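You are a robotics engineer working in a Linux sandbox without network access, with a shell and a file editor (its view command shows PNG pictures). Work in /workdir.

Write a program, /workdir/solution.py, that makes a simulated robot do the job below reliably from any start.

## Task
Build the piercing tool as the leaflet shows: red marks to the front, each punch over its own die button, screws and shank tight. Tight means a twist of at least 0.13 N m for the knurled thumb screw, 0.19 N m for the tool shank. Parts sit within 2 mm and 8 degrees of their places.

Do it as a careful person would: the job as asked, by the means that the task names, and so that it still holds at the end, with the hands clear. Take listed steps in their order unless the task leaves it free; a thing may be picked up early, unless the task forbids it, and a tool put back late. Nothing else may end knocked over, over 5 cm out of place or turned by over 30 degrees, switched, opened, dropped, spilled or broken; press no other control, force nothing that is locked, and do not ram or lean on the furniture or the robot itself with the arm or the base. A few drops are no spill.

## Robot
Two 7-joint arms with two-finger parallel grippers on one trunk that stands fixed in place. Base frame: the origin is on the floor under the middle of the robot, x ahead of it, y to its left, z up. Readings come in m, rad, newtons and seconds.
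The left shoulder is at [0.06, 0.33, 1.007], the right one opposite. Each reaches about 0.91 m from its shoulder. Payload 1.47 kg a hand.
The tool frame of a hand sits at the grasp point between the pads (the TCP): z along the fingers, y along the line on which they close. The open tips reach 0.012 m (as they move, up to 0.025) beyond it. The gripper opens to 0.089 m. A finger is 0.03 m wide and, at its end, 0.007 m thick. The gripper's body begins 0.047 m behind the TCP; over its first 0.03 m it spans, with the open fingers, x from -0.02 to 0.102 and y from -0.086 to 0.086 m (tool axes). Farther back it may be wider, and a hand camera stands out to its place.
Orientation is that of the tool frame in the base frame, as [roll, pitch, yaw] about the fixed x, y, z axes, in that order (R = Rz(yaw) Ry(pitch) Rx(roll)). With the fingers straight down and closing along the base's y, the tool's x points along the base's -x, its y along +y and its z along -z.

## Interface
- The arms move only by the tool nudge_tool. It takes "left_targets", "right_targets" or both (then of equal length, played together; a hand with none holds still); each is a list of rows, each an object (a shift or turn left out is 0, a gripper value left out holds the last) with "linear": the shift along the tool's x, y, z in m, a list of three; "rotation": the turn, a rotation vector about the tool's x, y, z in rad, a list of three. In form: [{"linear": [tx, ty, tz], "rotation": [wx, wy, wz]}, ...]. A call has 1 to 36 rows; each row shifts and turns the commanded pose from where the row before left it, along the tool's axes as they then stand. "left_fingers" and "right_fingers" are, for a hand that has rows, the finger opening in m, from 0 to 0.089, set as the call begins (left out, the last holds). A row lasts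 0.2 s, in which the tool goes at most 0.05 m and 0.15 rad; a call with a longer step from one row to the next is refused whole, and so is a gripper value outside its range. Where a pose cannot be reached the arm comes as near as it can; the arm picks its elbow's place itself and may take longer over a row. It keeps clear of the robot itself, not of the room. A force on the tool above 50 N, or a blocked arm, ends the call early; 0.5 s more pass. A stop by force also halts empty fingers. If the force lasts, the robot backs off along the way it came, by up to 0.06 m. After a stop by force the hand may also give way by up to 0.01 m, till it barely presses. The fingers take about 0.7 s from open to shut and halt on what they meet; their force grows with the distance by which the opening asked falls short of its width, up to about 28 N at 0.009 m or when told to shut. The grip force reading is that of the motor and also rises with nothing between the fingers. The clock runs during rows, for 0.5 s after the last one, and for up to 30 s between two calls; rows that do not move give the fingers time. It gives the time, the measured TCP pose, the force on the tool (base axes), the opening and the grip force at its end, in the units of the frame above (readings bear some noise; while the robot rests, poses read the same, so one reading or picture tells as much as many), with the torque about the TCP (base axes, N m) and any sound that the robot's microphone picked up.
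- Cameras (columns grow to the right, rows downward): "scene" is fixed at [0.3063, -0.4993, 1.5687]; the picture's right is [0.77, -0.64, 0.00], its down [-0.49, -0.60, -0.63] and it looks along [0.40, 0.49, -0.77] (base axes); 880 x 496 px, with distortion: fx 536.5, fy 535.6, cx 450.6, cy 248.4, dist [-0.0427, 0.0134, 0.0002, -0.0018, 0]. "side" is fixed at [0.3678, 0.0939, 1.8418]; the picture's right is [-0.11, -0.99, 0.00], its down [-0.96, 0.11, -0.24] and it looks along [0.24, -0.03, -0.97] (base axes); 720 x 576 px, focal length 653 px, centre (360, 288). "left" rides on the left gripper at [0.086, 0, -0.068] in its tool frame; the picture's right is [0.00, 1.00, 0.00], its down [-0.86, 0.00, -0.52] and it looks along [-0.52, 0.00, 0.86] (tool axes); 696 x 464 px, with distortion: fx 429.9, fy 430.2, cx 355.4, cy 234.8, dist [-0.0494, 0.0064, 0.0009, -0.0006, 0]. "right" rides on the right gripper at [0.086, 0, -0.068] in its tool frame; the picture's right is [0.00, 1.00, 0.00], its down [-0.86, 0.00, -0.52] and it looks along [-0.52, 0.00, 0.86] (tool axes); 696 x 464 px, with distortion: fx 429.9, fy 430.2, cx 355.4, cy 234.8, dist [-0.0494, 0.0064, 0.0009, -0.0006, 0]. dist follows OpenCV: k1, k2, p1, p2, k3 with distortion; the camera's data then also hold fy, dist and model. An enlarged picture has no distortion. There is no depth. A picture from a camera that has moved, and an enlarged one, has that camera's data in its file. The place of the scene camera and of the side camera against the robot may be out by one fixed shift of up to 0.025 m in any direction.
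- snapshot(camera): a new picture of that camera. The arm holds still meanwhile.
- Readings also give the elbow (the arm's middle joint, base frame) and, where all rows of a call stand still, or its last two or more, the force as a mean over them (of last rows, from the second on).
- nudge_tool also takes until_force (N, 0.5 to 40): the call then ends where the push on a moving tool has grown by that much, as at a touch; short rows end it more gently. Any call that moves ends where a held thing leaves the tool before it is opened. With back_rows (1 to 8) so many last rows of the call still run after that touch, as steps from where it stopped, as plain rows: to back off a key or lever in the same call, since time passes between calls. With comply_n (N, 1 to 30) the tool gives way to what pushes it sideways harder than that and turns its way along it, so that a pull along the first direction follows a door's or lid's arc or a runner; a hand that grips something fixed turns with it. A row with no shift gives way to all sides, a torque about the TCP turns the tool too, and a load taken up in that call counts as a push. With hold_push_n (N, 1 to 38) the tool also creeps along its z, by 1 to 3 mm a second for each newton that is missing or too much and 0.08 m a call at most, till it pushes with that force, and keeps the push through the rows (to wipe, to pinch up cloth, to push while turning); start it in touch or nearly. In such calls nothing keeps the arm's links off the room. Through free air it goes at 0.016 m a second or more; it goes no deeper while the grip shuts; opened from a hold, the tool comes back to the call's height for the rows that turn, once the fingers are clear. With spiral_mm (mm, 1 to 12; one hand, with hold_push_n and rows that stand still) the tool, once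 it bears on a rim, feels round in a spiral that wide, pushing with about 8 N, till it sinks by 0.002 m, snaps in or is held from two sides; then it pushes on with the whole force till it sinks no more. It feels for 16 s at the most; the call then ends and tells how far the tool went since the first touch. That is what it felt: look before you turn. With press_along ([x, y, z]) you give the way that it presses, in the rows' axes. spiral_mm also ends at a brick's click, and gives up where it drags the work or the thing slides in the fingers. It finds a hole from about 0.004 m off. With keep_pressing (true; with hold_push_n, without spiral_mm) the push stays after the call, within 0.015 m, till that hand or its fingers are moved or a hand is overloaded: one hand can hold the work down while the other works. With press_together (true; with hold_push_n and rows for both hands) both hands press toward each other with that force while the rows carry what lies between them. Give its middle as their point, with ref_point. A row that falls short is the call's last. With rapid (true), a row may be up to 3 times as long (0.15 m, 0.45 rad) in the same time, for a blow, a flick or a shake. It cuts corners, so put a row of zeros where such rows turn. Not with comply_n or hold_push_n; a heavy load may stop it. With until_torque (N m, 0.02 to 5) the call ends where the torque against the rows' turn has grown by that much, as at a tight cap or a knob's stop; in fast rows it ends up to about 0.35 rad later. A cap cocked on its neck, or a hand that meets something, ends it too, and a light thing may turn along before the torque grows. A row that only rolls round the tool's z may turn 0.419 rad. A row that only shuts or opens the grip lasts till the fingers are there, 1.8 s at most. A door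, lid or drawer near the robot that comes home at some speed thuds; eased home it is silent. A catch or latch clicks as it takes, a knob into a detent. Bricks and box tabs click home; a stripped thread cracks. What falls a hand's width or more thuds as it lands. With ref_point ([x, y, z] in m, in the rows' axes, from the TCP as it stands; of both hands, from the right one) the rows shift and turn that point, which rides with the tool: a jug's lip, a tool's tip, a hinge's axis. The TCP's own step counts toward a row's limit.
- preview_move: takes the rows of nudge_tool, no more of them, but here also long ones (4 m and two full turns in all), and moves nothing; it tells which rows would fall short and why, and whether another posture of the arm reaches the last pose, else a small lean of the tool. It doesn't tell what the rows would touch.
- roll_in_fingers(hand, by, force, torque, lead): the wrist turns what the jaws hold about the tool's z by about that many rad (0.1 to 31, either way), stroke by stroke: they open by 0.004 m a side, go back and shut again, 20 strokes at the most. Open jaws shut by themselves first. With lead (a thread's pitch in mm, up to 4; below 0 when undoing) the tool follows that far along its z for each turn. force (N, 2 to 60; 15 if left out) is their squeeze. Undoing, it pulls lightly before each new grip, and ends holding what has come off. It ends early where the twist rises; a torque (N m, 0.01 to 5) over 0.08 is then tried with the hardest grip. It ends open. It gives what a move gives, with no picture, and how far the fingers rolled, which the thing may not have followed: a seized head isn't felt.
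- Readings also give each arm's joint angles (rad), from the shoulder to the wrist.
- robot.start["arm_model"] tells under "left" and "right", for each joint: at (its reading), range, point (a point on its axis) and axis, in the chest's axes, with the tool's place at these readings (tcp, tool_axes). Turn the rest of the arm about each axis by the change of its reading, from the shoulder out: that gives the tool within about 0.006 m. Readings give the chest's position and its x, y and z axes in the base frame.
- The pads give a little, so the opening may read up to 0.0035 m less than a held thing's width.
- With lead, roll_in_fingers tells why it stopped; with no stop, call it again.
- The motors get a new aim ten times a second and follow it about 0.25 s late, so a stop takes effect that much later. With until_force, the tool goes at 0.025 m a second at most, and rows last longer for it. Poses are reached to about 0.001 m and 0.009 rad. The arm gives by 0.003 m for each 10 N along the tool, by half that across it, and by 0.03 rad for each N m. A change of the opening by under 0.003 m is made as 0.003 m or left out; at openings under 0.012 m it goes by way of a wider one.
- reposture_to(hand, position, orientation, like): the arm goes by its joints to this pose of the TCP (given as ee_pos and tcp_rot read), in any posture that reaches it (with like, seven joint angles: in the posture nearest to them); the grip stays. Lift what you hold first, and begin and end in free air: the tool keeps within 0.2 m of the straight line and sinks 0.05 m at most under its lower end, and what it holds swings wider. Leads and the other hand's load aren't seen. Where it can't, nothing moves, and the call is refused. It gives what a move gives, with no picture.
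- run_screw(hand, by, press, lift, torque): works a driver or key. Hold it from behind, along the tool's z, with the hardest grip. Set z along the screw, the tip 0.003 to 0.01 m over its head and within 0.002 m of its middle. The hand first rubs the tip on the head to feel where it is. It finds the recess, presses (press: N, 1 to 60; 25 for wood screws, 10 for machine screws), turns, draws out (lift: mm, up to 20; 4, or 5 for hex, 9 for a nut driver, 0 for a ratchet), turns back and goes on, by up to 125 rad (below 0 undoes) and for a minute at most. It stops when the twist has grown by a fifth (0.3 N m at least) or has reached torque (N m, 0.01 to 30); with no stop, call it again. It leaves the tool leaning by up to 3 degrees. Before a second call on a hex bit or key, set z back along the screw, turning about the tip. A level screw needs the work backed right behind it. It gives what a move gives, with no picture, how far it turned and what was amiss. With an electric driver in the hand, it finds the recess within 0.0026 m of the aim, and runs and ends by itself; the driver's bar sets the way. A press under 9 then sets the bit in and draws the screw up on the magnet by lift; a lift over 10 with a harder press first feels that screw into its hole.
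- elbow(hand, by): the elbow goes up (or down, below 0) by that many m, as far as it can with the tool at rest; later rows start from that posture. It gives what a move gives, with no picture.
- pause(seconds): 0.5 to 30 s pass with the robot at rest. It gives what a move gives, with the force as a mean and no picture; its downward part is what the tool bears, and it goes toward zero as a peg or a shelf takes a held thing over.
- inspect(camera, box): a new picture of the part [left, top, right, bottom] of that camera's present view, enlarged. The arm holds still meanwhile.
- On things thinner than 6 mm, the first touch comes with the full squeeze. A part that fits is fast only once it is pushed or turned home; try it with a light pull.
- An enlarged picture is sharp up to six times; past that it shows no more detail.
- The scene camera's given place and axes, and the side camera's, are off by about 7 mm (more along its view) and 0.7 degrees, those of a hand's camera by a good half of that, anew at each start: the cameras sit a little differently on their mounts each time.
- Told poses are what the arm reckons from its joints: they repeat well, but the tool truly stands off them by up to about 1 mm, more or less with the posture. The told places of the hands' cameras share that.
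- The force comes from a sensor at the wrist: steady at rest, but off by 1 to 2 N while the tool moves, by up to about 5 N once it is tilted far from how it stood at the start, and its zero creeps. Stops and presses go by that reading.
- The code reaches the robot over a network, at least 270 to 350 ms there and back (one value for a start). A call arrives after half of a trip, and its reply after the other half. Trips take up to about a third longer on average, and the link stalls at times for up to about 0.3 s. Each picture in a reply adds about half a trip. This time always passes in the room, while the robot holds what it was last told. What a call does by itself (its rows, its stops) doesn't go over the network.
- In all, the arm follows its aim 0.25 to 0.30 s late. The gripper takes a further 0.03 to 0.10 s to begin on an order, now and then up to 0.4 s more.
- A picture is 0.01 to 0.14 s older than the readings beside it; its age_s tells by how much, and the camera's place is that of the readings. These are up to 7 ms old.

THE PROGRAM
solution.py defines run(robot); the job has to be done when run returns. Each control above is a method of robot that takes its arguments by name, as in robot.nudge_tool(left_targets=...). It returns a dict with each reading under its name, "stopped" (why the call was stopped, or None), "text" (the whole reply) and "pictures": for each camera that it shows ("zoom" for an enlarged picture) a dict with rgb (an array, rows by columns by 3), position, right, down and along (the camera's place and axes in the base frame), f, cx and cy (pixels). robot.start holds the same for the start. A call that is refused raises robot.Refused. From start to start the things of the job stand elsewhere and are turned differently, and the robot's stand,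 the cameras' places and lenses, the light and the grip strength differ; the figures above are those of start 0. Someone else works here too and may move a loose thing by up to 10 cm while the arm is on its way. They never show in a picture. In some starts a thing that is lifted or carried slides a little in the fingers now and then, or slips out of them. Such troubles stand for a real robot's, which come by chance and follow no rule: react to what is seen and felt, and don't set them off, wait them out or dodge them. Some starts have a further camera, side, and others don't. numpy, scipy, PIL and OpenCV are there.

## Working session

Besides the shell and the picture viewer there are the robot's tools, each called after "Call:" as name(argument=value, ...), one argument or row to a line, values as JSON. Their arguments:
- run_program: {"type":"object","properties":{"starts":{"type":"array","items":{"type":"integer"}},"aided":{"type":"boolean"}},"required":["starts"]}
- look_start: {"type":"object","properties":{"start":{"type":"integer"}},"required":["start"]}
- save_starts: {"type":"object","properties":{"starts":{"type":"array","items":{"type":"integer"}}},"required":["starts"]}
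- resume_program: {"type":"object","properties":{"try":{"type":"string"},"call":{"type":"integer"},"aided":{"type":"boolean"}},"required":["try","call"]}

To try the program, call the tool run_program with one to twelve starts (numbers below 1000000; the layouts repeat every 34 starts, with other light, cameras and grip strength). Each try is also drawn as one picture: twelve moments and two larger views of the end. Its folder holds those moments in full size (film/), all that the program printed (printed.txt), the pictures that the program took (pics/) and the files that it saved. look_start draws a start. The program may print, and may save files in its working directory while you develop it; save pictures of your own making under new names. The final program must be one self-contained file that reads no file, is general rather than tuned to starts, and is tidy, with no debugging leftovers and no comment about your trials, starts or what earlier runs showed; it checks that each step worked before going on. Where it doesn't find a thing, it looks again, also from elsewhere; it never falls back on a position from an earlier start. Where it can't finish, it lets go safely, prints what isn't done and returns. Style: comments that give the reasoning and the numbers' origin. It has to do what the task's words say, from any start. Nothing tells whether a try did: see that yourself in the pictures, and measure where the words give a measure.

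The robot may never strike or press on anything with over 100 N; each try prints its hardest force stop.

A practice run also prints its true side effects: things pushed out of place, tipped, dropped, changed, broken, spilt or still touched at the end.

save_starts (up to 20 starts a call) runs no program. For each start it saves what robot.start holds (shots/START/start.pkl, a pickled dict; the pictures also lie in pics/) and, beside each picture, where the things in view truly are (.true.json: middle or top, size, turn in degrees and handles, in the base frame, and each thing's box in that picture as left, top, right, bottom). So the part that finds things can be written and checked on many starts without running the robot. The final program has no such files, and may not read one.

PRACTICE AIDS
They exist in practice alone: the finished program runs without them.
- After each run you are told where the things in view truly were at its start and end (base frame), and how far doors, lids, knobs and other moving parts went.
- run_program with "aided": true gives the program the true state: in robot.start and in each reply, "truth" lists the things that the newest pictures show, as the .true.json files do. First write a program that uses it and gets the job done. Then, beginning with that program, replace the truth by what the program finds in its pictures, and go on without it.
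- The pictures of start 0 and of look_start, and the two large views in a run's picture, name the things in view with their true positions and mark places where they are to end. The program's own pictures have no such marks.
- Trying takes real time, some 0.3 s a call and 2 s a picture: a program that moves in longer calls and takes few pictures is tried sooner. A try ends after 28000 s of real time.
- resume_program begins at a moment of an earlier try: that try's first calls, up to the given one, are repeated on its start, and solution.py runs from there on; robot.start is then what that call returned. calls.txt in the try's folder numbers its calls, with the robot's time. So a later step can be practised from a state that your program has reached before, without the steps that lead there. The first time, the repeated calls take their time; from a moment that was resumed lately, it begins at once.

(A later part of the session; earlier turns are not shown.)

```bash
cd /workdir && cat src/d_arm.py src/e_grips.py
```

```text
# ---------------------------------------------------------------- the arms
# From robot.start["arm_model"]: stretched, the wrist is 0.649 m from the shoulder;
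# it sits 0.247 m behind the TCP and 0.076 m beside the tool's axis.
STRETCH, WRIST_BACK, WRIST_ASIDE = 0.649, 0.2468, 0.076
# The elbow joint reads 0.40 rad when the arm is straight.
STRETCHED_ELBOW = 0.5
# A fence stands along the table's left edge, this far left of the base. Elbow and wrist
# bulge 0.1 m from their joints.
FENCE, BULGE = 0.52, 0.11
# Balls (x, y, z, radius) round the wrist's knuckle, the camera, and the open fingers and their links.
OUTLINE = np.array([(0, 0, -240, 70), (86, 0, -85, 35), (0, 60, -60, 40), (0, -60, -60, 40),
                    (0, 45, 10, 25), (0, -45, 10, 25)]) * MM
# A row at full pace, within the limits of 0.05 m and 0.15 rad even on a slope.
STEP, SWING = 36 * MM, 0.13
# The arm makes a small step as 1 mm or 0.009 rad or not at all, so it ends up to two
# thirds of that off its aim.
DEAD_BAND = np.repeat([0.65 * MM, 0.006], 3)


def eased(rows):
    """Shares of a way, row by row; a gentle start and end keep what is held from sliding."""
    speeds = np.ones(int(np.ceil(rows - 1e-6)))
    if rows > 1:
        speeds = np.r_[0.35, 0.7, speeds[2:], 0.7, 0.35]
    return np.cumsum(speeds) / max(speeds.sum(), 1)


def split_spin(axes):
    """Tool axes as a turn about the vertical and the lean that is left over."""
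    way = np.cross(-EZ, axes[:, 2])
    lean = unit(way) * np.arctan2(np.linalg.norm(way), -axes[2, 2])
    spin = yaw_of(turn(-lean) @ axes)
    return spin, turn(-spin * EZ) @ lean


class Arm:
    """One arm with its gripper and hand camera."""

    def __init__(self, robot, name):
        self.robot, self.name = robot, name
        start = robot.start
        model, chest = start['arm_model'][name], pose(start['chest position'], np.transpose(start['chest axes']))
        self.pivots, self.pivot_axes = carry(chest, model['point']), model['axis'] @ chest[:3, :3].T
        self.model_tool = chest @ pose(model['tcp'], np.transpose(model['tool_axes']))
        self.model_joints, self.ranges = np.array(model['at']), np.transpose(model['range'])
        self.shoulder = self.pivots[0]
        self.side = np.sign(self.shoulder[1])
        # bias: from the readings to the poses that come with pictures. load: the width of what is held.
        self.bias, self.load = np.zeros(6), None
        self.read(start)
        self.aim, self.parked = self.tool, False
        # How far off their known poses this arm has last seen things, by name: the arms disagree by about 1 mm.
        self.offsets = {}
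        # The poses at which it has set out to take the present part.
        self.tried = []
        self.park = pose([0.42, self.shoulder[1], 1.04], leaning(0., 15 * DEG))
        # The y of the fence; till the base is found, it may be right beside the robot.
        self.fence = abs(self.shoulder[1]) + BULGE + 20 * MM
        picture = start['pictures'][name]
        self.size = np.array(picture['rgb'].shape[1::-1])
        self.told_mount = inverse(self.tool) @ self.told_camera(picture)
        self.mount, self.lacks = self.told_mount.copy(), []
        self.wide_view = View(picture, self.tool, self.mount, self.gap)

    def read(self, reply):
        def value(key):
            return np.array(reply[f'{self.name}_{key}'])
        self.tool = changed(pose(value('ee_pos'), Rotation.from_euler('xyz', value('tcp_rot')).as_matrix()), self.bias)
        self.force, self.torque = value('wrist_force'), value('ft_torque')
        self.gap, self.joints = float(value('finger_gap')), value('joint angles')
        self.stopped = reply['stopped']

    # ---- looking

    @staticmethod
    def told_camera(picture):
        axes = np.stack([picture['right'], picture['down'], picture['along']], 1)
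        return pose(picture['position'], Rotation.from_matrix(axes).as_matrix())

    def look(self, points=None, margin=8 * MM):
        """A picture, enlarged to these points if any are given."""
        frame = None
        if points is not None:
            self.wide_view.tool = self.tool
            pixels = self.wide_view.project(points)
            near = np.linalg.norm(points - self.wide_view.camera[:3, 3], axis=1).min()
            half = np.ptp(pixels, axis=0) / 2 + margin / near * self.wide_view.focal
            share = max((2 * half / self.size).max(), 1 / 6)
            if share < 0.9:
                half = share * self.size / 2
                middle = np.clip((pixels.min(0) + pixels.max(0)) / 2, half, self.size - half)
                frame = [int(v) for v in np.r_[middle - half, middle + half]]
        reply = self.robot.inspect(camera=self.name, box=frame) if frame else self.robot.snapshot(camera=self.name)
        picture = reply['pictures']['zoom' if frame else self.name]
        # The camera's told place is steadier than the reading of the tool, and newer.
        tool = self.told_camera(picture) @ inverse(self.told_mount)
        self.lacks.append(difference(tool, self.tool) - self.bias)
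        self.bias += 0.5 * np.clip(difference(self.tool, tool), -DEAD_BAND, DEAD_BAND)
        self.tool = tool
        return View(picture, tool, self.mount, self.gap)

    def trim(self, views):
        """Make the tool poses that come with pictures agree with the readings, in these views too."""
        lack = np.median(self.lacks, axis=0)
        self.told_mount, self.bias = inverse(changed(pose(), lack)) @ self.told_mount, np.zeros(6)
        for view in views:
            view.tool = changed(view.tool, lack)

    def viewpoint(self, target, distance, swing=0.0, lean=31 * DEG):
        """The tool pose that aims the camera at target; with a lean of 31 degrees it looks straight down."""
        axes = leaning(self.bearing(target) + swing, lean)
        return pose(target - axes @ (self.mount[:3, 3] + distance * self.mount[:3, 2]), axes)

    # ---- reach

    def bearing(self, place):
        way = np.asarray(place) - self.shoulder
        return np.arctan2(way[..., 1], way[..., 0])

    def wrist(self, tools):
        """About where the wrist is at these tool poses: beside the tool's axis, on the shoulder's side."""
        z = tools[..., :3, 2]
        knuckle = tools[..., :3, 3] - WRIST_BACK * z
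        return knuckle + WRIST_ASIDE * unit(np.cross(z, np.cross(self.shoulder - knuckle, z)))

    def spare_reach(self, tools):
        """How much farther the wrist could go than these tool poses need."""
        return STRETCH - np.linalg.norm(self.wrist(tools) - self.shoulder, axis=-1)

    def fence_room(self, tools):
        """How far the wrist and the hand keep from the fence at these tool poses."""
        hand = tools[..., 1, :3] @ OUTLINE[:, :3].T + tools[..., 1, 3:] + OUTLINE[:, 3]
        return self.fence - np.maximum(hand.max(-1), self.wrist(tools)[..., 1] + BULGE)

    def twist(self, tools):
        """About what the last joint reads at these poses; it ends at 175 degrees."""
        z = tools[..., :3, 2]
        way = tools[..., :3, 3] - WRIST_BACK * z - self.shoulder
        return np.arctan2(-(way * tools[..., :3, 1]).sum(-1), (way * tools[..., :3, 0]).sum(-1))

    def kinematics(self, joints):
        """The tool's pose at these joint angles, how it moves with each of them, and the joints' places."""
        turns = turn(self.pivot_axes * (joints - self.model_joints)[:, None])
        links = pose(self.pivots - (turns @ self.pivots[..., None])[..., 0], turns)
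        for number in range(1, 7):
            links[number] = links[number - 1] @ links[number]
        tool = links[6] @ self.model_tool
        axes = (links[:, :3, :3] @ self.pivot_axes[..., None])[..., 0]
        pivots = (links[:, :3, :3] @ self.pivots[..., None])[..., 0] + links[:, :3, 3]
        return tool, np.hstack([np.cross(axes, tool[:3, 3] - pivots), axes]).T, pivots

    def rehearse(self, poses):
        """The joint angles after these poses and the worst lag behind them; None if they will not do.

        The arm follows a path with the least motion of its joints, and so does this.
        """
        joints, lag = self.joints, 0
        leftmost = max(self.fence - BULGE, self.kinematics(joints)[2][3:5, 1].max() + 5 * MM)
        for goal in list(poses) + [poses[-1]] * 2:
            for share in (0.3, 0.5, 1, 1):
                tool, jacobian, pivots = self.kinematics(joints)
                miss = np.r_[goal[:3, 3] - tool[:3, 3], turn_vector(goal[:3, :3] @ tool[:3, :3].T)]
                joints = joints + share * jacobian.T @ np.linalg.solve(jacobian @ jacobian.T + 1e-3 * np.eye(6), miss)
            lag = max(lag, np.abs(miss).max())
            if lag > 0.05 or joints[3] < STRETCHED_ELBOW or pivots[3:5, 1].max() > leftmost or np.any(
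                    (joints < self.ranges[0] + 0.05) | (joints > self.ranges[1] - 0.05)):
                return None
        return (joints, lag) if np.abs(miss).max() < 2 * MM else None

    # ---- moving

    def between(self, start, goal, sway=0.0, retreat=0.0):
        """The way to goal as a function of its share, and the rows that it takes at full pace.

        The tool turns the way round that keeps off the last joint's end. Midway it is
        tipped sideways by sway and drawn toward the shoulder by retreat.
        """
        (spin0, lean0), (spin1, lean1) = split_spin(start[:3, :3]), split_spin(goal[:3, :3])
        bearing0, bearing1 = self.bearing(start[:3, 3]), self.bearing(goal[:3, 3])
        spin = wrap(spin1 - bearing1) - wrap(spin0 - bearing0) + bearing1 - bearing0
        way, outward = goal[:3, 3] - start[:3, 3], turn(EZ * (bearing0 + bearing1) / 2)[:, 0]

        def poses(shares):
            shares, bulge = shares[:, None], np.sin(np.pi * shares)[:, None]
            axes = turn((spin0 + shares * spin) * EZ) @ turn(lean0 + shares * (lean1 - lean0))
            return pose(start[:3, 3] + shares * way - retreat * bulge * outward,
                        turn(sway * bulge * outward) @ axes @ leaning(0., 0.))
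        tenths = poses(np.linspace(0, 1, 11))
        steps = inverse(tenths[:-1]) @ tenths[1:]
        return poses, 10 * max(np.linalg.norm(steps[:, :3, 3], axis=1).max() / STEP,
                               np.linalg.norm(turn_vector(steps[:, :3, :3]), axis=1).max() / SWING)

    def path(self, start, goal, pace=1.0):
        poses, rows = self.between(start, goal)
        return list(poses(eased(rows / pace)))

    def path_over(self, goal, relief, points, *detour):
        """Up, across and down to goal, no higher than these points of the tool need to clear the relief."""
        poses, rows = self.between(self.aim, goal, *detour)
        shares = np.r_[0, eased(rows)]
        close = np.interp(np.arange(3 * len(shares) - 2) / 3, np.arange(len(shares)), shares)
        checked, path = poses(close), poses(shares)
        least = checked[:, 2, 3] + relief.rise(checked, points, 12) + 12 * MM
        heights = np.maximum(path[:, 2, 3], ndimage.maximum_filter1d(least, 5, mode='nearest')[::3])
        # No dips, and no slope that a row cannot take.
        heights = np.minimum(np.maximum.accumulate(heights), np.maximum.accumulate(heights[::-1])[::-1])
        count = np.arange(len(heights))
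        path[:, 2, 3] = (heights - 0.8 * STEP * np.abs(count - count[:, None])).max(1)
        return self.path(self.aim, path[0]) + list(path[1:]) + self.path(path[-1], goal)

    def route(self, goal, relief, points, sink=0.0):
        """A path over the relief that leaves the arm in a plain posture, fit to sink that far; or None.

        At a lean of about 45 degrees the hand is in line with the forearm. Passing close
        by that spins the wrist, which then lags or ends up flipped, at a cost in reach;
        a sway on the way keeps clear of it or picks the side to pass on.
        """
        best, least = None, np.inf
        for retreat, sway in product((0, 0.06, 0.14), np.array([0, -8, 8, -16, 16, -24, 24, -34, 34]) * DEG):
            if least < 0.6 + 20 * retreat:
                break
            path = self.path_over(goal, relief, points, sway, retreat) + [goal]
            joints, lag = self.rehearse(path + self.path(goal, shifted(goal, -EZ * sink))) or (np.zeros(7), np.inf)
            flipped = max(-joints[5], 0) * abs(joints[4])
            cost = 0.2 * (joints[2] ** 2 + joints[4] ** 2) + flipped + 150 * lag + abs(sway)
            if cost < least:
                best, least = path, cost
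        return best

    def follow(self, poses, fingers=None, **options):
        """Run through these poses. Returns why the move ended early, if it did."""
        if fingers is not None:
            options[self.name + '_fingers'] = float(np.clip(fingers, 0, OPEN))
        for first in range(0, len(poses), 36):
            rows = []
            for goal in poses[first:first + 36]:
                step = inverse(self.aim) @ goal
                rows.append({'linear': step[:3, 3].tolist(),
                             'rotation': turn_vector(step[:3, :3]).tolist()})
                self.aim = goal
            self.read(self.robot.nudge_tool(**{self.name + '_targets': rows}, **options))
            # Rows are relative, so the aim is only a belief, which each reading improves.
            lack = 0.6 * difference(self.tool, self.aim) * (not self.stopped)
            self.aim = changed(self.tool, np.clip(lack, -DEAD_BAND, DEAD_BAND))
            if self.load and self.gap < self.load - 4 * MM:
                self.load = None
                raise Trouble('it slipped out of the fingers')
            if self.stopped:
                break
        return self.stopped

    def move(self, goal, pace=1.0, **options):
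        """Go straight to goal; a last row that stands still lets the arm catch up."""
        return self.follow(self.path(self.aim, goal, pace) + [goal], **options)

    def lift(self, height, **options):
        return self.move(shifted(self.aim, EZ * height), **options)

    def settle(self, goal, points, within, is_free):
        """Bring these points of the tool over their places at goal, more closely than the dead band.

        Where in the band a longer move ends is a matter of chance, so the tool steps
        aside, where it is free to, and comes back till the readings are right.
        """
        self.move(goal)
        for attempt in range(12):
            miss = np.abs(carry(self.tool, points) - carry(goal, points))
            if np.hypot(*miss[:, :2].T).max() < within * (1 + attempt / 6) and miss[:, 2].mean() < 1.5 * MM:
                break
            aside = shifted(goal, turn(2.4 * attempt * EZ) @ [7 * MM, 0, 5 * MM])
            self.follow([aside if is_free(aside) else goal, goal, goal])

    def set_fingers(self, gap):
        return self.follow([self.aim], fingers=gap)

    def straighten(self):
        """Go to the parking pose by the joints, into the plain posture with the elbow up."""
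        self.read(self.robot.reposture_to(
            hand=self.name, position=self.park[:3, 3].tolist(),
            orientation=Rotation.from_matrix(self.park[:3, :3]).as_euler('xyz').tolist(),
            like=[-0.15, -0.6, 0, 2.4, 0, 1, 0]))
        self.aim, self.parked = self.park, True

    def tidy(self):
        """Undo the sideways drift of the elbow, which every move adds to."""
        if self.parked and np.abs(self.joints[[0, 2, 4]]).max() > 0.6:
            self.straighten()
        elif abs(self.joints[2]) > 0.4 and self.joints[1] > 0.3:
            self.read(self.robot.elbow(hand=self.name, by=0.3))


# ---------------------------------------------------------------- grips
AZIMUTHS = np.arange(0, 360, 10) * DEG
ROUND = len(AZIMUTHS)
# tool: the hand's pose in the part's frame. costs: for that pose turned about the part's z to each azimuth.
Grip = namedtuple('Grip', 'tool width costs')
ANY_WAY = np.ones(ROUND, bool)
# With the pads on a plate's long sides; on a button's round side, or one of them flat on its flat.
ACROSS = np.abs(wrap(AZIMUTHS, np.pi)) < DEG
OFF_THE_FLAT = ACROSS | (np.abs(wrap(AZIMUTHS, np.pi)) > 45 * DEG)


def grips(width, top, depths, suits=ANY_WAY, leans=range(0, 55, 5), offsets=(0,), frame=pose()):
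    """Ways to hold a part, with measures in mm and degrees.

    The base stands at the very end of an upright hand's reach, so the hand leans about
    the line on which the fingers close; a corner of the pads is then their lowest point.
    depths: of that corner below the top. suits: the azimuths that do. offsets: along x.
    """
    result = []
    for lean, depth, offset in product(np.multiply(leans, DEG), depths, offsets):
        # The place on the pad's tip edge that has the middle of the contact over it.
        inward = np.clip(depth / (3 * abs(np.sin(lean)) + 1e-6), 4, 15)
        edge = np.array([np.copysign(15 - inward, -lean) * MM, 0, tip_reach(width * MM)])
        place, axes = np.array([offset, 0, top - depth + inward * abs(np.sin(lean))]) * MM, leaning(0., lean)
        # Deep, upright grips near the middle hold best; leaning back, the camera sees little of the place.
        cost = (0.4 * (lean / (30 * DEG)) ** 2 + 3 * (1 - depth / max(depths)) + ((offset - offsets[0]) / 15) ** 2
                + 1.0 * (lean < 0))
        result.append(Grip(frame @ pose(place - axes @ edge, axes), width * MM, np.where(suits, cost, np.inf)))
    return result


def plate_grips(width, height, depths):
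    return grips(width, height, depths, ACROSS, range(-20, 50, 5), sorted(range(-24, 25, 6), key=abs))


def side_grips(shape, width, heights, depths):
    """Ways to hold a round part that lies on its side: at these heights along it, that far past its axis.

    To stand it up the hand turns by 90 degrees, from as far back as its camera allows
    to as far forward as its wrist does, or the other way.
    """
    body, result = shape.solids[0], []
    axis = carry(body.frame, np.outer(np.arange(-body.half[2], body.half[2], MM / 2), EZ))
    for way in (-1, 1):
        for grip in grips(width, 0, depths, ANY_WAY, (-40, -35, -30, 0, 25, 50, 55, 60), np.multiply(heights, way),
                          pose(axes=turn(-way * 90 * DEG * EY))):
            # The pads touch it along a line, which has to be long enough to keep it from swinging.
            x, _, z = carry(inverse(grip.tool), axis).T
            contact = np.sum((np.abs(x) < 15 * MM) & (z < tip_reach(grip.width))) / 2
            if contact > 3:
                result.append(grip._replace(costs=np.full(ROUND, 20 / contact)))
    return result


# ---------------------------------------------------------------- the job's parts

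class Thing:
    """Something on the table; frame is None till it has been found."""

    def __init__(self, name, shape):
        self.name, self.shape, self.frame = name, shape, None

    @property
    def solids(self):
        return [] if self.frame is None else [solid.moved(self.frame) for solid in self.shape.solids]

    @property
    def middle(self):
        return carry(self.frame, self.shape.middle)


class Part(Thing):
    """A part of the tool, with measures in mm.

    seat: where on the base it is put. guide: the name of the thing that it is lined up
    with. entry: how far above the seat it first meets something. drop: how far above the
    seat it may be let go, to slide home. turns: in how many ways round it fits.
    thread: how far it is then screwed down, and twist: how tightly (N m).
    """

    def __init__(self, name, shape, grips, seat, guide, entry, drop, turns=1, side_grips=(), thread=0, twist=0):
        super().__init__(name, shape)
        self.grips, self.side_grips, self.turns = grips, list(side_grips), turns
        self.seat, self.guide, self.twist = at_mm(*seat), guide, twist
        self.entry, self.drop, self.thread = entry * MM, drop * MM, thread * MM
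        self.is_plate = name not in TRAY_PLACES
        # A pin needs its hole in the tray to stand.
        self.stands = self.is_plate or TRAY_PLACES[name][2] == 0
        self.on_tray, self.fallen, self.seated, self.done = not self.is_plate, False, False, False
        # The tilt at which it lies when fallen: a punch rests on its head's rim and its tip.
        self.lies = 85 if shape in PUNCHES.values() else 90
        # The tilts and rolls that it may come to rest at: on either end, unless these are alike, or
        # on its side. A button may lie any way round; a punch lies on a flat.
        rolls = range(0, 360, 30) if shape.lines else (90, 210, 330) if turns == 1 else [0]
        self.reversible = shape in (DOWEL, SPRING)
        self.rests = [(0, 0)] + [(180, 0)] * (not self.reversible) + [(self.lies, roll) for roll in rolls]
        # Spots where it seemed to be, but the fingers met nothing.
        self.ghosts = []
        # The points that must be over their places when it goes in: its axis, or a plate's ends.
        self.leading = np.outer([-0.4, 0.4], EX) * np.ptp(shape.hull[:, 0]) * self.is_plate

    def grounded(self, axes):
        """Its pose on level ground with these axes."""
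        middle, skin = axes @ self.shape.middle, self.shape.skin @ axes.T
        return pose(-np.r_[middle[:2], skin[:, 2].min()], axes)

    def posture(self, tilt=0, roll=0):
        """The same when it is rolled about its axis and tipped over, in degrees."""
        return self.grounded(turn(tilt * DEG * EY) @ turn(roll * DEG * EZ))


def leaflet_steps():
    """The parts in the order of the leaflet's steps 2 to 12."""
    sides = ('left', 'right')
    return [
        *[Part(f'{side} dowel pin', DOWEL, grips(8, 47, (22, 16)), (*at, -12), 'base', 12, 2, ROUND,
               side_grips(DOWEL, 8, (26, 32, 38), [2.3])) for side, at in zip(sides, DOWEL_HOLES)],
        Part('packing plate', PACKING, plate_grips(56, 6, (10, 7.5, 4.5)), (0, 0, 0), 'base', 35, 6),
        Part('die plate', DIE, plate_grips(56, 13, (14, 11.5, 9)), (0, 0, 6), 'base', 29, 3),
        *[Part(f'{kind} die button', BUTTONS[kind], grips(17, 13, (7, 5.5), OFF_THE_FLAT), (x, 0, 6), 'die plate',
               13, 9, 1, side_grips(BUTTONS[kind], 17, range(-5, 17, 3), (17, 12, 7, 5)))
          for kind, x in STATIONS.items()],
        Part('stripper plate', STRIPPER, plate_grips(56, 12, (11, 8.5)), (0, 0, 19), 'base', 16, 2),
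        *[Part(f'{side} thumb screw', SCREW, grips(20, 52, (15, 12, 9)), (*at, 0), 'stripper plate', 31, 10, ROUND,
               side_grips(SCREW, 20, (42, 46, 50), (8, 5)), thread=5, twist=0.13) for side, at in zip(sides, SCREW_HOLES)],
        *[Part(f'{side} die spring', SPRING, grips(26, 56, (32, 24)), (x, 0, 0), 'base', PILLAR_HEIGHT, 45, ROUND,
               side_grips(SPRING, 26, (34, 44), (11, 7))) for side, x in zip(sides, PILLARS)],
        Part('punch holder', HOLDER, plate_grips(46, 12, (13, 10)) + grips(10, 34, (20, 16)), (0, 0, 56), 'base', 44, 3),
        *[Part(f'{kind} punch', PUNCHES[kind], grips(16, 52, (12, 9, 6.5)), (x, 0, 24), 'punch holder', 44, 20, turns,
               side_grips(PUNCHES[kind], 16, (46, 49, 52), (6, 4.5)))
          for (kind, x), turns in zip(STATIONS.items(), (ROUND, 4, 2, 1))],
        Part('backing plate', BACKING, plate_grips(36, 8, (12, 9, 6.5)), (0, 0, 76), 'base', 24, 2, 2),
        Part('tool shank', SHANK, grips(25, 42, (30, 22)), (0, 0, 90), 'base', 5, 0, ROUND,
             side_grips(SHANK, 25, (24, 32), (11, 7)), thread=6, twist=0.19)]
```

```bash
cd /workdir && sed -n 1,290p src/h_job.py
```

```text
# ---------------------------------------------------------------- the job
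# Spots on the table (m, ahead and left of the base) from whose pictures each arm maps its side.
MAP_SPOTS = {'left': [(-0.07, 0.35), (0.11, 0.35), (0.13, 0.07), (-0.08, 0.07)],
             'right': [(-0.07, -0.27), (0.11, -0.23), (0, -0.05)]}


def centred(in_hand, shape):
    """A part's pose in the hand once the pads have closed: between them, and upright to their line."""
    up, middle = in_hand[:3, 2], carry(in_hand, shape.middle)
    in_hand = turned_about(in_hand, middle, np.cross(up, unit(up * [1, 0, 1])))
    return shifted(in_hand, -EY * in_hand[1, 3])


class Job:
    def __init__(self, robot):
        self.robot, self.scene = robot, Scene()
        self.arms = self.right, self.left = Arm(robot, 'right'), Arm(robot, 'left')
        # arm: the one at work. held: the part that it holds, and in_hand: that part's pose in its tool frame.
        self.arm, self.held, self.in_hand = self.right, None, None
        # How much has gone wrong with the present part.
        self.troubles = 0

    # ---- getting about

    def other(self, arm):
        return self.right if arm is self.left else self.left

    def hand_and_load(self, *gaps, slide=0.0):
        points = [hand_points(*gaps)]
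        if self.held:
            points += [carry(self.in_hand, self.held.shape.skin - EZ * share * slide) for share in (0, 1)]
        return np.vstack(points)

    def travel(self, arm, goal, fingers=None):
        """Take a hand, and what it holds, over everything to a safe height above goal."""
        other, parking = self.other(arm), goal is arm.park
        if not other.parked and not parking:
            self.travel(other, other.park)
        # There is room under a load for it to slide down in the fingers.
        points = self.hand_and_load(arm.gap, fingers or arm.gap, slide=SLIDE)
        skyline, self.arm = self.scene.skyline(self.held), arm
        rise = max(0, skyline.rise(goal, points, 12) + 12 * MM)
        goal = shifted(goal, EZ * rise)
        arm.tidy()
        path = arm.route(goal, skyline, points, rise)
        if path is None:
            # Sort the arm's posture out where there is room to swing, and set out from there.
            note('no route', arm.joints, fs(goal))
            roomy = pose([0.55, 0.22 * arm.side, 1.02], arm.aim[:3, :3])
            if not arm.parked:
                arm.follow(arm.route(roomy, skyline, points) or arm.path_over(roomy, skyline, points))
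            arm.straighten()
            path = arm.route(goal, skyline, points, rise)
            if path is None:
                raise Trouble(f'the {arm.name} hand has no way to get there')
        arm.parked = False
        # A small error in the aim's turn grows with the way, so a second move may be needed.
        if not arm.follow(path, fingers=fingers) and apart(arm.tool, goal)[0] > (20 if parking else 2) * MM:
            arm.move(goal)
        if arm.stopped or apart(arm.tool, goal)[0] > (20 if parking else 4) * MM:
            raise Trouble(f'the {arm.name} hand did not get where it should ({arm.stopped})')
        arm.parked = parking

    def withdraw(self, arm, clear_of):
        """Draw an empty hand up along its pads, that far, and on till it is above everything."""
        clear = shifted(arm.aim, rising(arm.tool) * clear_of)
        high = shifted(clear, EZ * max(0, self.scene.skyline().rise(clear, hand_points(OPEN), 12) + 5 * MM))
        arm.follow(arm.path(arm.aim, clear, 0.5) + arm.path(clear, high) + [high])

    def view_from(self, arm, target, distance, swing=0, lean=31):
        """Point an empty hand's camera at target, or as near to it as the fence and the reach allow."""
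        target = np.minimum(target, [np.inf, arm.fence - BULGE - 5 * MM, np.inf])
        for lean in range(lean, 80, 3):
            goal = arm.viewpoint(target, distance, swing * DEG, lean * DEG)
            if arm.spare_reach(goal) > 20 * MM:
                break
        self.travel(arm, goal, OPEN)

    # ---- taking stock

    def overlook(self, arm, spot):
        target = np.r_[spot, self.scene.table]
        self.view_from(arm, target, 0.38, -arm.bearing(target) / DEG, 38 if spot[0] > 0.75 else 31)
        view = arm.look()
        shift_to_pads(view)
        return view

    def survey(self):
        """Map the table with both hand cameras, and find out on the way just how these are mounted."""
        scene, views, bases = self.scene, [], []
        for arm in self.arms:
            arm.straighten()
        # The base comes first, for it tells where the table lies.
        if not any(scene.find_base([self.overlook(self.right, (0.7, y))]) for y in (0.03, 0.17, -0.11, 0.1, -0.25)):
            raise Trouble('the base was not found')
        for arm in self.arms:
            arm.fence = scene.base.frame[1, 3] + FENCE
            wide, close = [self.overlook(arm, scene.base.frame[:2, 3] + spot) for spot in MAP_SPOTS[arm.name]], []
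            for x, y, swing, lean in ((60, 0, 35, 31), (0, 25, 0, 55), (-60, 0, -30, 31), (0, -35, 0, 12)):
                target = carry(scene.base.frame, np.array([x * arm.side, y, 0]) * MM)
                self.view_from(arm, target, 0.27, swing * arm.side, lean)
                close.append(arm.look())
            arm.trim(wide + close)
            scene.base.frame = calibrate(close + wide[-1:], scene.base.frame)
            views += wide
            bases.append(scene.base.frame)
        scene.base.frame = changed(bases[0], difference(*bases) / 2)
        for arm, base in zip(self.arms, bases):
            arm.offsets['base'] = inverse(scene.base.frame) @ base
        scene.table = scene.base.frame[2, 3] - BASE_HEIGHT * MM
        scene.find_plates(views, [part for part in scene.parts if part.is_plate])
        scene.find_tray(views)
        scene.find_fixtures(views)

    def nearer_arm(self, spot):
        return min(self.arms, key=lambda arm: np.linalg.norm(spot[:2] - arm.shoulder[:2]) - 0.04 * (arm is self.arm))

    def find(self, part):
        """Look for a part: first where it was last known to be, then farther and farther from there."""
        scene, best = self.scene, Match(0.4, None)
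        last = (scene.base if part.frame is None else part).middle[:2]
        spots = scene.base.frame[:2, 3] + (MAP_SPOTS['left'] + MAP_SPOTS['right'] + [(-0.12, 0.42), (-0.12, -0.42)])
        for count, spot in enumerate([last] + sorted(spots, key=lambda spot: np.linalg.norm(spot - last))):
            for suspect in self.scan(part, spot):
                with suppress(Trouble):
                    best = max(best, self.make_sure(part, suspect), key=lambda match: match.score)
                if best.score > 0.65:
                    break
            # The longer the search, the less is asked of a find.
            if best.frame is not None and best.score > 0.55 - 0.02 * count:
                break
        if best.frame is None:
            part.frame = None
            raise Trouble('it was not found')
        frame = best.frame if part.is_plate else scene.settled(part, best.frame)
        note('found', round(best.score, 2), fs(frame))
        part.on_tray = part.on_tray and part.frame is not None and apart(frame, part.frame)[0] < 4 * MM
        part.fallen |= tilt_of(frame) > 30 * DEG
        part.frame = frame

    def scan(self, part, spot):
        """Look down on a spot, and enlarge what may be the part. Returns the two likeliest poses at the most."""
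        scene, arm, closer = self.scene, self.nearer_arm(spot), []
        self.view_from(arm, np.r_[spot, scene.table], 0.33)
        view = arm.look()
        note('wide', spot, view=view)
        if part.on_tray:
            scene.find_tray([view])
        for suspect in islice(scene.suspects(view, part), 6):
            zoom = arm.look(carry(suspect, part.shape.hull), 25 * MM)
            closer.append(scene.identify([zoom], part, suspect))
            note('suspect', round(closer[-1][0], 2), fs(closer[-1][1]), view=zoom, shape=part.shape, frame=closer[-1][1], hidden=scene.screens(part))
            if closer[-1].score > 0.78:
                break
        return [frame for score, frame in sorted(closer, key=lambda match: -match.score)[:2] if score > 0.42]

    def make_sure(self, part, suspect):
        """Look at a suspect closely from three places, to tell which way up and round it lies."""
        middle, views = carry(suspect, part.shape.middle), []
        arm = self.nearer_arm(middle)
        for aside, lean in ((-0.06, 31), (0.06, 31), (0, 55)):
            self.view_from(arm, middle + aside * EY, 0.25 if part.is_plate else 0.2, 0, lean)
            views.append(arm.look(carry(suspect, part.shape.hull), 18 * MM))
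        match = self.scene.identify(views, part, suspect)
        if 0.2 < match.score < 0.72 and not part.is_plate:
            match = max(match, self.scene.identify_leaning(views, part, match.frame), key=lambda found: found.score)
        for view in views: note('sure', round(match.score, 2), fs(match.frame), view=view, shape=part.shape, frame=match.frame, hidden=self.scene.screens(part))
        # A button scores about 0.1 more than the shiny pins, and so do the empty seats that look like it.
        return match._replace(score=match.score - 0.12 * bool(part.shape.lines))

    # ---- taking a part

    def rise_over(self, part, tool, gap):
        """How far a hand must rise from that pose to be well clear of the part."""
        top = carry(part.frame, part.shape.hull)[:, 2].max()
        return max(top - carry(tool, hand_points(gap))[:, 2].min(), 0) + 12 * MM

    def sight(self, part, arm, slack):
        """Measure a part that should be where it was last seen, to within slack."""
        hidden = self.scene.screens(part)
        view = arm.look(carry(part.frame, part.shape.hull), 12 * MM)
        doubt = (3 * MM,) * 3 + (2 * DEG,) * 3 if part.is_plate else (
            3 * MM, 3 * MM, 0.7 * MM, 0.3 * DEG, 0.3 * DEG, 2 * DEG)
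        doubt = spread_about(part.frame, part.shape.middle, doubt)
        frame = fit([view], part.shape, part.frame, SEARCH[2:] + (0.2,), doubt, hidden).frame
        score = likeness([view], part.shape, frame, hidden, 0.1)
        note('seen', ds(part.frame, frame), round(score, 2), view=view, shape=part.shape, frame=frame, hidden=hidden)
        # A part in plain view scores 0.7 to 0.9. After a search it is known to be there, however it is lit.
        if score < (0.25 if self.troubles else 0.45) or apart(part.frame, frame)[0] > slack:
            raise Trouble('it is not where it was')
        part.frame = frame

    def reach_for(self, part, arm, tool, gap):
        """Bring the open hand to that pose in the part's frame, with two looks on the way down."""
        self.travel(arm, part.frame @ tool, OPEN)
        self.sight(part, arm, 8 * MM)
        goal = part.frame @ tool
        rise = rising(goal) * self.rise_over(part, goal, gap)
        arm.set_fingers(gap)
        arm.move(shifted(goal, rise), 0.6)
        self.sight(part, arm, 5 * MM)
        goal = part.frame @ tool
        near = shifted(goal, 0.8 * rise)
        if arm.follow([near] + arm.path(near, goal) + [goal], until_force=8) and apart(arm.tool, goal)[0] > 3 * MM:
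            raise Trouble('something is in the way of the fingers')
        note('down', ds(goal, arm.tool), arm.force, arm.stopped and arm.stopped[:20])

    def take(self, part, plan):
        arm, askew = plan.arm, isinstance(plan, Fetch)
        # What lies is taken with the tips right down on the ground, which the plan clears by about 1 mm.
        sink = part.frame[2, :3] * 1.2 * MM * (tilt_of(part.frame) > 30 * DEG)
        arm.tried.append(part.frame @ plan.tool)
        self.reach_for(part, arm, shifted(plan.tool, -sink), plan.width + 2 * ROOM)
        in_hand = inverse(arm.tool) @ part.frame
        arm.set_fingers(0)
        note('shut', arm.force, arm.gap)
        if not (3 * MM < arm.gap < plan.width + 6 * MM if askew else abs(arm.gap - plan.width) < 2.5 * MM):
            part.ghosts += [part.middle] * (arm.gap < 3 * MM)
            raise Trouble('the fingers did not close on it as they should')
        arm.load, self.held, part.on_tray = arm.gap, part, False
        self.in_hand = in_hand if askew else centred(in_hand, part.shape)
        if arm.lift(25 * MM, until_force=25):
            raise Trouble('it is caught on something')

    def let_go(self, arm, frame, gap):
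        """Open the fingers to that gap, leaving the part at frame, and draw the hand up."""
        part = self.held
        arm.load, self.held, part.frame = None, None, frame
        # Openings under 12 mm would go by way of a wider one.
        arm.set_fingers(max(gap, 13 * MM))
        self.withdraw(arm, self.rise_over(part, arm.tool, gap))

    def measure_held(self, arm, view):
        """Find the held part in a picture. It may have slid down between the pads, or swung about them."""
        part, hidden = self.held, self.scene.screens(self.held)
        was = view.tool @ self.in_hand
        pinch = carry(view.tool, EZ * (tip_reach(arm.gap) - 4 * MM))
        doubt = spread_in(self.in_hand, (1 * MM, 0.5 * MM, 1 * MM, 0.3 * DEG, 2 * DEG, 0.5 * DEG))

        def merit(found):
            """A change has to show plainly, all the more if it is not straight down."""
            shift = carry(found.frame, part.shape.middle) - carry(was, part.shape.middle)
            changed_ = np.linalg.norm(shift) > 1.7 * MM or apart(was, found.frame)[1] > 3 * DEG
            return found.support - 0.07 * changed_ - min(40 * np.hypot(*shift[:2]), 0.1)
        starts = [(slide, 0, SEARCH[4:]) for slide in np.arange(0, SLIDE + 3 * MM, 3 * MM)]
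        starts += product((0, 6 * MM, 12 * MM), np.array([0, -7, 7, -15, 15]) * DEG, [SEARCH[1:]])
        found = max((fit([view], part.shape, shifted(turned_about(was, pinch, swing * view.tool[:3, 1]), -EZ * slide),
                         blurs + (0.2,), doubt, hidden) for slide, swing, blurs in starts), key=merit)
        note('held', ds(was, found.frame), round(found.support, 2), view=view, shape=part.shape, frame=found.frame, hidden=hidden)
        if found.support < 0.3:
            raise Trouble('it cannot be made out between the fingers')
        part.frame, self.in_hand = found.frame, inverse(view.tool) @ found.frame

    # ---- moving it to a better place

    def set_down(self, part, plan):
        arm, place = plan.arm, plan.place.frame
        self.travel(arm, place @ inverse(self.in_hand))
        if not isinstance(plan, Fetch):
            with suppress(Trouble):
                self.measure_held(arm, arm.look(carry(arm.tool @ self.in_hand, part.shape.hull), 25 * MM))
        goal = place @ inverse(self.in_hand)
        arm.move(shifted(goal, EZ * 30 * MM), 0.6)
        end = plan.drop if plan.drop > 0.5 * MM else -5 * MM
        heights = [*np.arange(26, 8, -4) * MM, *np.arange(8 * MM, end, -MM), end, end]
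        arm.follow([shifted(goal, EZ * height) for height in heights], until_force=10)
        rest = arm.tool @ self.in_hand
        note('set down', ds(place, rest), arm.force, arm.stopped and arm.stopped[:20])
        self.let_go(arm, shifted(rest, EZ * (place[2, 3] - rest[2, 3])), plan.width + 2 * ROOM)
        if rest[2, 3] > place[2, 3] + plan.drop + 4 * MM:
            raise Trouble('it came to rest on something')
        if part.fallen:
            self.find(part)

    def push(self, part, plan):
        arm = plan.arm
        self.reach_for(part, arm, plan.tool, 0)
        path = [shifted(arm.aim, shift) for shift in plan.way[1:]]
        arm.follow(path + path[-1:], until_force=25)
        note('pushed', arm.force, arm.stopped)
        part.frame = plan.end
        # Back off before rising, so that the tips do not lift its edge.
        arm.move(shifted(arm.aim, 3 * MM * unit(plan.way[-2] - plan.way[-1])), until_force=10)
        self.withdraw(arm, 30 * MM)
        self.find(part)

    # ---- putting it in
```

```bash
cd /workdir && sed -n 290,552p src/h_job.py
```

```text
    def look_across(self, arm):
        """Measure a long part's swing with the other hand's camera, as the hand that holds it sees it end on."""
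        part, other = self.held, self.other(arm)
        place = np.array([0.52, min(0.3 * other.side, other.fence - 0.27), 1.0])
        way = part.middle - place
        goal = pose(place, leaning(0.7 * np.arctan2(way[1], way[0]), 70 * DEG))
        paths = [other.path(other.aim, goal) + [goal], other.path(goal, other.park) + [other.park]]
        if not other.rehearse(paths[0] + paths[1]):
            return
        other.follow(paths[0])
        view = other.look(carry(part.frame, part.shape.hull), 15 * MM)
        other.move(other.park)
        hidden = self.scene.screens(part) + [solid.moved(arm.tool) for solid in finger_solids(arm.gap) + HAND_BODY]
        top = carry(part.frame, 2 * part.shape.middle)
        doubt = spread_about(self.in_hand, 2 * part.shape.middle, (2 * MM,) * 3 + (0.2 * DEG, 4 * DEG, 0.2 * DEG))
        found = max((fit([view], part.shape, turned_about(part.frame, top, swing * DEG * arm.tool[:3, 1]),
                         SEARCH[2:] + (0.2,), doubt, hidden) for swing in range(-15, 16, 3)), key=lambda found: found.support)
        note('across', ds(part.frame, found.frame), round(found.support, 2), view=view, shape=part.shape, frame=found.frame, hidden=hidden)
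        if found.support > 0.5:
            # The arms disagree about places, so only the swing is taken over.
            swing = turn_vector(found.frame[:3, :3] @ part.frame[:3, :3].T) @ arm.tool[:3, 1]
            part.frame = turned_about(part.frame, top, swing * arm.tool[:3, 1])
            self.in_hand = inverse(arm.tool) @ part.frame

    def line_up(self, part, plan, doubtful=False):
        """Measure the held part and its guide in one picture; returns where its place then is."""
        arm, (goal, guide, entry, _) = plan.arm, plan.place
        mouth = carry(shifted(goal, EZ * entry), part.shape.hull * [1, 1, 0])
        view = arm.look(np.vstack([carry(arm.tool @ self.in_hand, part.shape.hull), mouth]),
                        (50 if part.is_plate else 22) * MM)
        self.measure_held(arm, view)
        if doubtful and not (part.is_plate or part.shape.lines):
            self.look_across(arm)
        if np.any(apart(self.in_hand, inverse(plan.tool)) > (4 * MM, 5 * DEG)):
            raise Trouble('it has moved in the fingers')
        # What this picture does not tell is left as the arm has seen it before.
        doubt = (1 * MM, 1 * MM, 0.5 * MM, 1e-4, 1e-4, 0.3 * DEG)
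        found = fit_around(view, guide.shape, guide.frame @ arm.offsets.setdefault(guide.name, pose()),
                           doubt, self.scene.solids(guide))
        if found.support > 0.4:
            arm.offsets[guide.name] = inverse(guide.frame) @ found.frame
        note('guide', ds(guide.frame, found.frame), round(found.support, 2), view=view, shape=guide.shape, frame=found.frame, hidden=self.scene.solids(guide))
        return guide.frame @ arm.offsets[guide.name] @ inverse(guide.frame) @ goal

    def insert(self, part, plan):
        arm, entry, relief = plan.arm, plan.place.entry, self.scene.relief(part)

        def height():
            return (arm.tool @ self.in_hand)[2, 3] - goal[2, 3]

        def miss():
            return np.hypot(*(carry(arm.tool @ self.in_hand, part.leading) - carry(goal, part.leading))[:, :2].T).max()

        def hover():
            arm.settle(shifted(goal, EZ * (entry + 3 * MM)) @ inverse(self.in_hand), carry(self.in_hand, part.leading),
                       0.3 * MM, lambda aside: relief.rise(aside, self.hand_and_load(arm.gap), 2) < 0)
        self.travel(arm, shifted(plan.place.frame, EZ * entry) @ inverse(self.in_hand))
        goal = self.line_up(part, plan)
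        arm.move(shifted(goal, EZ * (entry + 10 * MM)) @ inverse(self.in_hand), 0.6)
        hover()
        # The chamfers catch within about 1 mm. If two tries fail, try in a ring round the
        # spot; a profile that has fallen is tried a little turned, too.
        offsets = [at_mm(yaw=yaw * DEG) for yaw in (8, -8) if part.fallen and part.turns < ROUND]
        offsets += [pose(turn(bearing * DEG * EZ) @ EX * 1.3 * MM) for bearing in (0, 180, 60, 240, 120, 300)]
        for attempt, offset in enumerate([pose(), pose()] + offsets):
            # Each miss may have shifted it in the fingers, so each try is measured anew.
            goal = self.line_up(part, plan, attempt > 0 or self.troubles > 0) @ offset
            note('miss', ds(goal, arm.tool @ self.in_hand))
            if miss() > 0.45 * MM or not entry + MM < height() < entry + 6 * MM:
                hover()
            if miss() > 1.2 * MM:
                continue
            # Slowly where it may meet something: at the mouth and at the bottom.
            end, heights = plan.drop if plan.drop > 0.5 * MM else -2 * MM, [height()]
            while heights[-1] > end:
                slow = heights[-1] > entry - 3 * MM or heights[-1] < end + 6 * MM
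                heights.append(max(end, heights[-1] - (1.3 if slow else 4) * MM))
            arm.follow([shifted(arm.aim, EZ * (h - heights[0])) for h in heights[1:] + [end]], until_force=12)
            note('went to', ds(goal, arm.tool @ self.in_hand), arm.force, arm.stopped and arm.stopped[:20])
            if height() < max(plan.drop + 2 * MM, entry - 8 * MM):
                break
            arm.lift(entry + 4 * MM - height())
        else:
            raise Trouble('it does not go in')
        stuck = height() > plan.drop + 2.5 * MM
        self.let_go(arm, goal @ inverse(offset), arm.load + 2 * RELEASE)
        if stuck:
            raise Trouble('it has not gone right down')

    def locate(self, part, arm, heights=(0,)):
        """Where a picture shows a part that should be at its frame, or at one of these heights above it."""
        hidden = self.scene.screens(part)
        view = arm.look(carry(part.frame, part.shape.hull), 15 * MM + max(heights) / 3)
        doubt = (0.7 * MM, 0.7 * MM, 2 * MM, 0.3 * DEG, 0.3 * DEG, DEG)
        fits = [fit([view], part.shape, shifted(part.frame, EZ * height), SEARCH[3:] + (0.2,), doubt, hidden)
                for height in heights]
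        if fits[0].support < 0.55:
            fits[0] = fit_around(view, part.shape, part.frame, doubt, hidden)
        # A picture from above tells heights poorly, so another than the expected one has to show plainly.
        frame = turned_to_lines(view, part.shape, max(fits, key=lambda found: found.support + 0.1 * (found is fits[0])).frame)
        score = likeness([view], part.shape, frame, hidden, 0.1)
        note('placed', ds(part.frame, frame), round(score, 2), [round(f.support, 2) for f in fits[:5]], view=view, shape=part.shape, frame=frame, hidden=hidden)
        if score < 0.4 or np.hypot(*(frame - part.frame)[:2, 3]) > 3 * MM:
            raise Trouble('it is not seen in its seat')
        return frame

    def check_seated(self, part, arm):
        if self.locate(part, arm, np.arange(0, part.entry, 4 * MM))[2, 3] > part.frame[2, 3] + 2.5 * MM:
            raise Trouble('it has not gone right down')

    def square_up(self, part):
        """Feel that a button is right down, and turn it back under the fingertips if it spun as it dropped.

        Its flat leaves it about 10 degrees of play each way, which is more than the job allows.
        """
        arm, tool = Planner(self.arms, self.scene, part).touch()
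        down = False
        for _ in range(7):
            self.travel(arm, part.frame @ tool, 25 * MM)
            seen = self.locate(part, arm)
            error = wrap(yaw_of(seen) - yaw_of(part.frame))
            if down and abs(error) < 3.5 * DEG:
                return
            middle = pose([*seen[:2, 3], part.frame[2, 3]], part.frame[:3, :3])
            arm.move(middle @ at_mm(z=14) @ tool, fingers=0)
            # The last 4 mm press with about 4 N. The button follows two thirds of the turn.
            arm.follow([middle @ at_mm(z=z) @ tool for z in (10, 6, 3, 0, -2, -4, -4)]
                       + [middle @ at_mm(z=-4, yaw=-share * error) @ tool for share in (0.4, 0.8, 1.2, 1.5, 1.5)])
            down = abs((arm.tool @ inverse(tool) - middle)[2, 3]) < 2 * MM
            note('pressed', error / DEG, ds(middle, arm.tool @ inverse(tool)), arm.force)
            arm.lift(20 * MM)
        raise Trouble('it does not sit square in its seat')

    def tighten(self, part):
        """Run a threaded part down in strokes, till the wrist feels more than the twist asked for."""
        seat = shifted(self.scene.seat_of(part).frame, -EZ * part.thread)
        stroke = Planner(self.arms, self.scene, part).stroke(seat)
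        arm, gap, firm = stroke.arm, stroke.width + 2 * ROOM, 0
        note('strokes', stroke.cost, arm.name, stroke.angle / DEG, np.arcsin(stroke.tool[2, 0]) / DEG, stroke.tool[:3, 3] * 1e3)
        part.frame = pose(part.frame[:3, 3], seat[:3, :3])
        self.reach_for(part, arm, stroke.tool, gap)

        def swing(start, end, pace=1.0):
            """Poses between two angles, clockwise from the start of a stroke."""
            angles = start + (end - start) * np.r_[eased(abs(end - start) / 0.145 / pace), 1]
            return [pose(part.frame[:3, 3], turn(-angle * EZ) @ seat[:3, :3]) @ stroke.tool for angle in angles]
        # The threads are about five turns long.
        for count in range(int(8 * 2 * np.pi / stroke.angle)):
            arm.set_fingers(0)
            if abs(arm.gap - stroke.width) > 2.5 * MM:
                raise Trouble('the fingers did not close on it as they should')
            if firm == 2:
                # A stop by torque swings the hand back, so the last stroke has none, and lets go while it turns.
                arm.follow(swing(0, 0.85 * LAST_STROKE, 0.6))
                note('last stroke', arm.force, arm.torque)
                arm.follow(swing(0.85 * LAST_STROKE, LAST_STROKE, 0.3), fingers=gap)
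                return self.withdraw(arm, self.rise_over(part, arm.tool, gap))
            stop = arm.follow(swing(0, stroke.angle), until_torque=1.08 * part.twist)
            angle = np.pi / 2 - wrap(yaw_of(arm.tool @ inverse(seat @ stroke.tool)) + np.pi / 2)
            # The pull that ends on letting go shows where the axis truly is: the arm gives 0.15 mm for each newton.
            pull = arm.force
            arm.set_fingers(gap)
            note('stroke %d turned %.0f' % (count, angle / DEG), pull - arm.force, part.frame[:3, 3] * 1e3, stop and stop[:50])
            part.frame = shifted(part.frame, (pull - arm.force) * [0.07 * MM, 0.07 * MM, 0])
            arm.follow(swing(angle, 0))
            if stop or count % 3 == 2:
                with suppress(Trouble):
                    part.frame[2, 3] = max(self.locate(part, arm)[2, 3], seat[2, 3])
                arm.follow(swing(0, 0))
            # It is tight if it is right down and two strokes in a row have met the twist.
            firm = firm + 1 if 'torque' in (stop or '') and part.frame[2, 3] < seat[2, 3] + 2.5 * MM else 0
        raise Trouble('it does not get tight')

    # ---- the whole

    def plan(self, part, regrip=False):
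        held = self.held and Grip(inverse(self.in_hand), self.arm.load, np.zeros(ROUND))
        return Planner(self.arms, self.scene, part, held).next_move(regrip)

    def advance(self, part):
        """Make the next move with a part."""
        if not part.seated:
            # A grip that has failed twice is changed.
            plan = self.plan(part, regrip=self.troubles % 3 == 2)
            note(part.name, desc(plan, part))
            if isinstance(plan, Push):
                return self.push(part, plan)
            if not self.held:
                self.take(part, plan)
            if plan.place.guide is None:
                return self.set_down(part, plan)
            self.insert(part, plan)
            if plan.place.guide.name != part.guide:
                return
            if not part.shape.lines:
                self.check_seated(part, plan.arm)
            # Each arm has its own small error, so the place that both go by is the one by design.
            part.frame, part.seated = plan.place.frame, True
        if part.shape.lines:
            self.square_up(part)
        if part.twist:
            self.tighten(part)
        part.done = True

    def take_stock(self, part):
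        """After trouble: see whether the part is still in the hand, and else where it is."""
        arm = self.arm
        if self.held:
            part.frame, arm.load = arm.tool @ self.in_hand, None
            arm.set_fingers(0)
            if arm.gap > 5 * MM:
                arm.load = arm.gap
                return
            self.held = None
        if not arm.parked:
            arm.set_fingers(max(arm.gap + 2 * RELEASE, 13 * MM))
            self.withdraw(arm, 30 * MM)
        self.find(part)
        part.seated = self.scene.is_seated(part)
        if part.seated:
            seat = self.scene.seat_of(part).frame
            part.frame = shifted(seat, EZ * np.clip(part.frame[2, 3] - seat[2, 3], -part.thread, 0))

    def fit_part(self, part):
        self.troubles, unsure = 0, part.frame is None
        for arm in self.arms:
            arm.tried = []
        for _ in range(16):
            try:
                if unsure:
                    self.take_stock(part)
                unsure = False
                self.advance(part)
            except (Trouble, self.robot.Refused) as trouble:
                print(f'{part.name}: {trouble}')
                note('TROUBLE', part.name, trouble)
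                self.troubles, unsure = self.troubles + 1, True
            if part.done or self.troubles > 7:
                break
        return part.done

    def stand_clear(self):
        """Put down what is still held and take the hands away."""
        if self.held:
            with suppress(Trouble, self.robot.Refused):
                plan = self.plan(self.held, regrip=True)
                (self.insert if plan.place.guide else self.set_down)(self.held, plan)
        with suppress(Trouble, self.robot.Refused):
            self.travel(self.arm, self.arm.park)


def run(robot):
    job = Job(robot)
    try:
        job.survey()
        # Each step rests on those before it, so the first that fails ends the work.
        all(job.fit_part(part) for part in job.scene.parts)
    except (Trouble, robot.Refused) as trouble:
        print(f'Stopped: {trouble}')
    job.stand_clear()
    undone = [part.name for part in job.scene.parts if not part.done]
    print('Not done: ' + ', '.join(undone) if undone else 'The piercing tool is built.')
```

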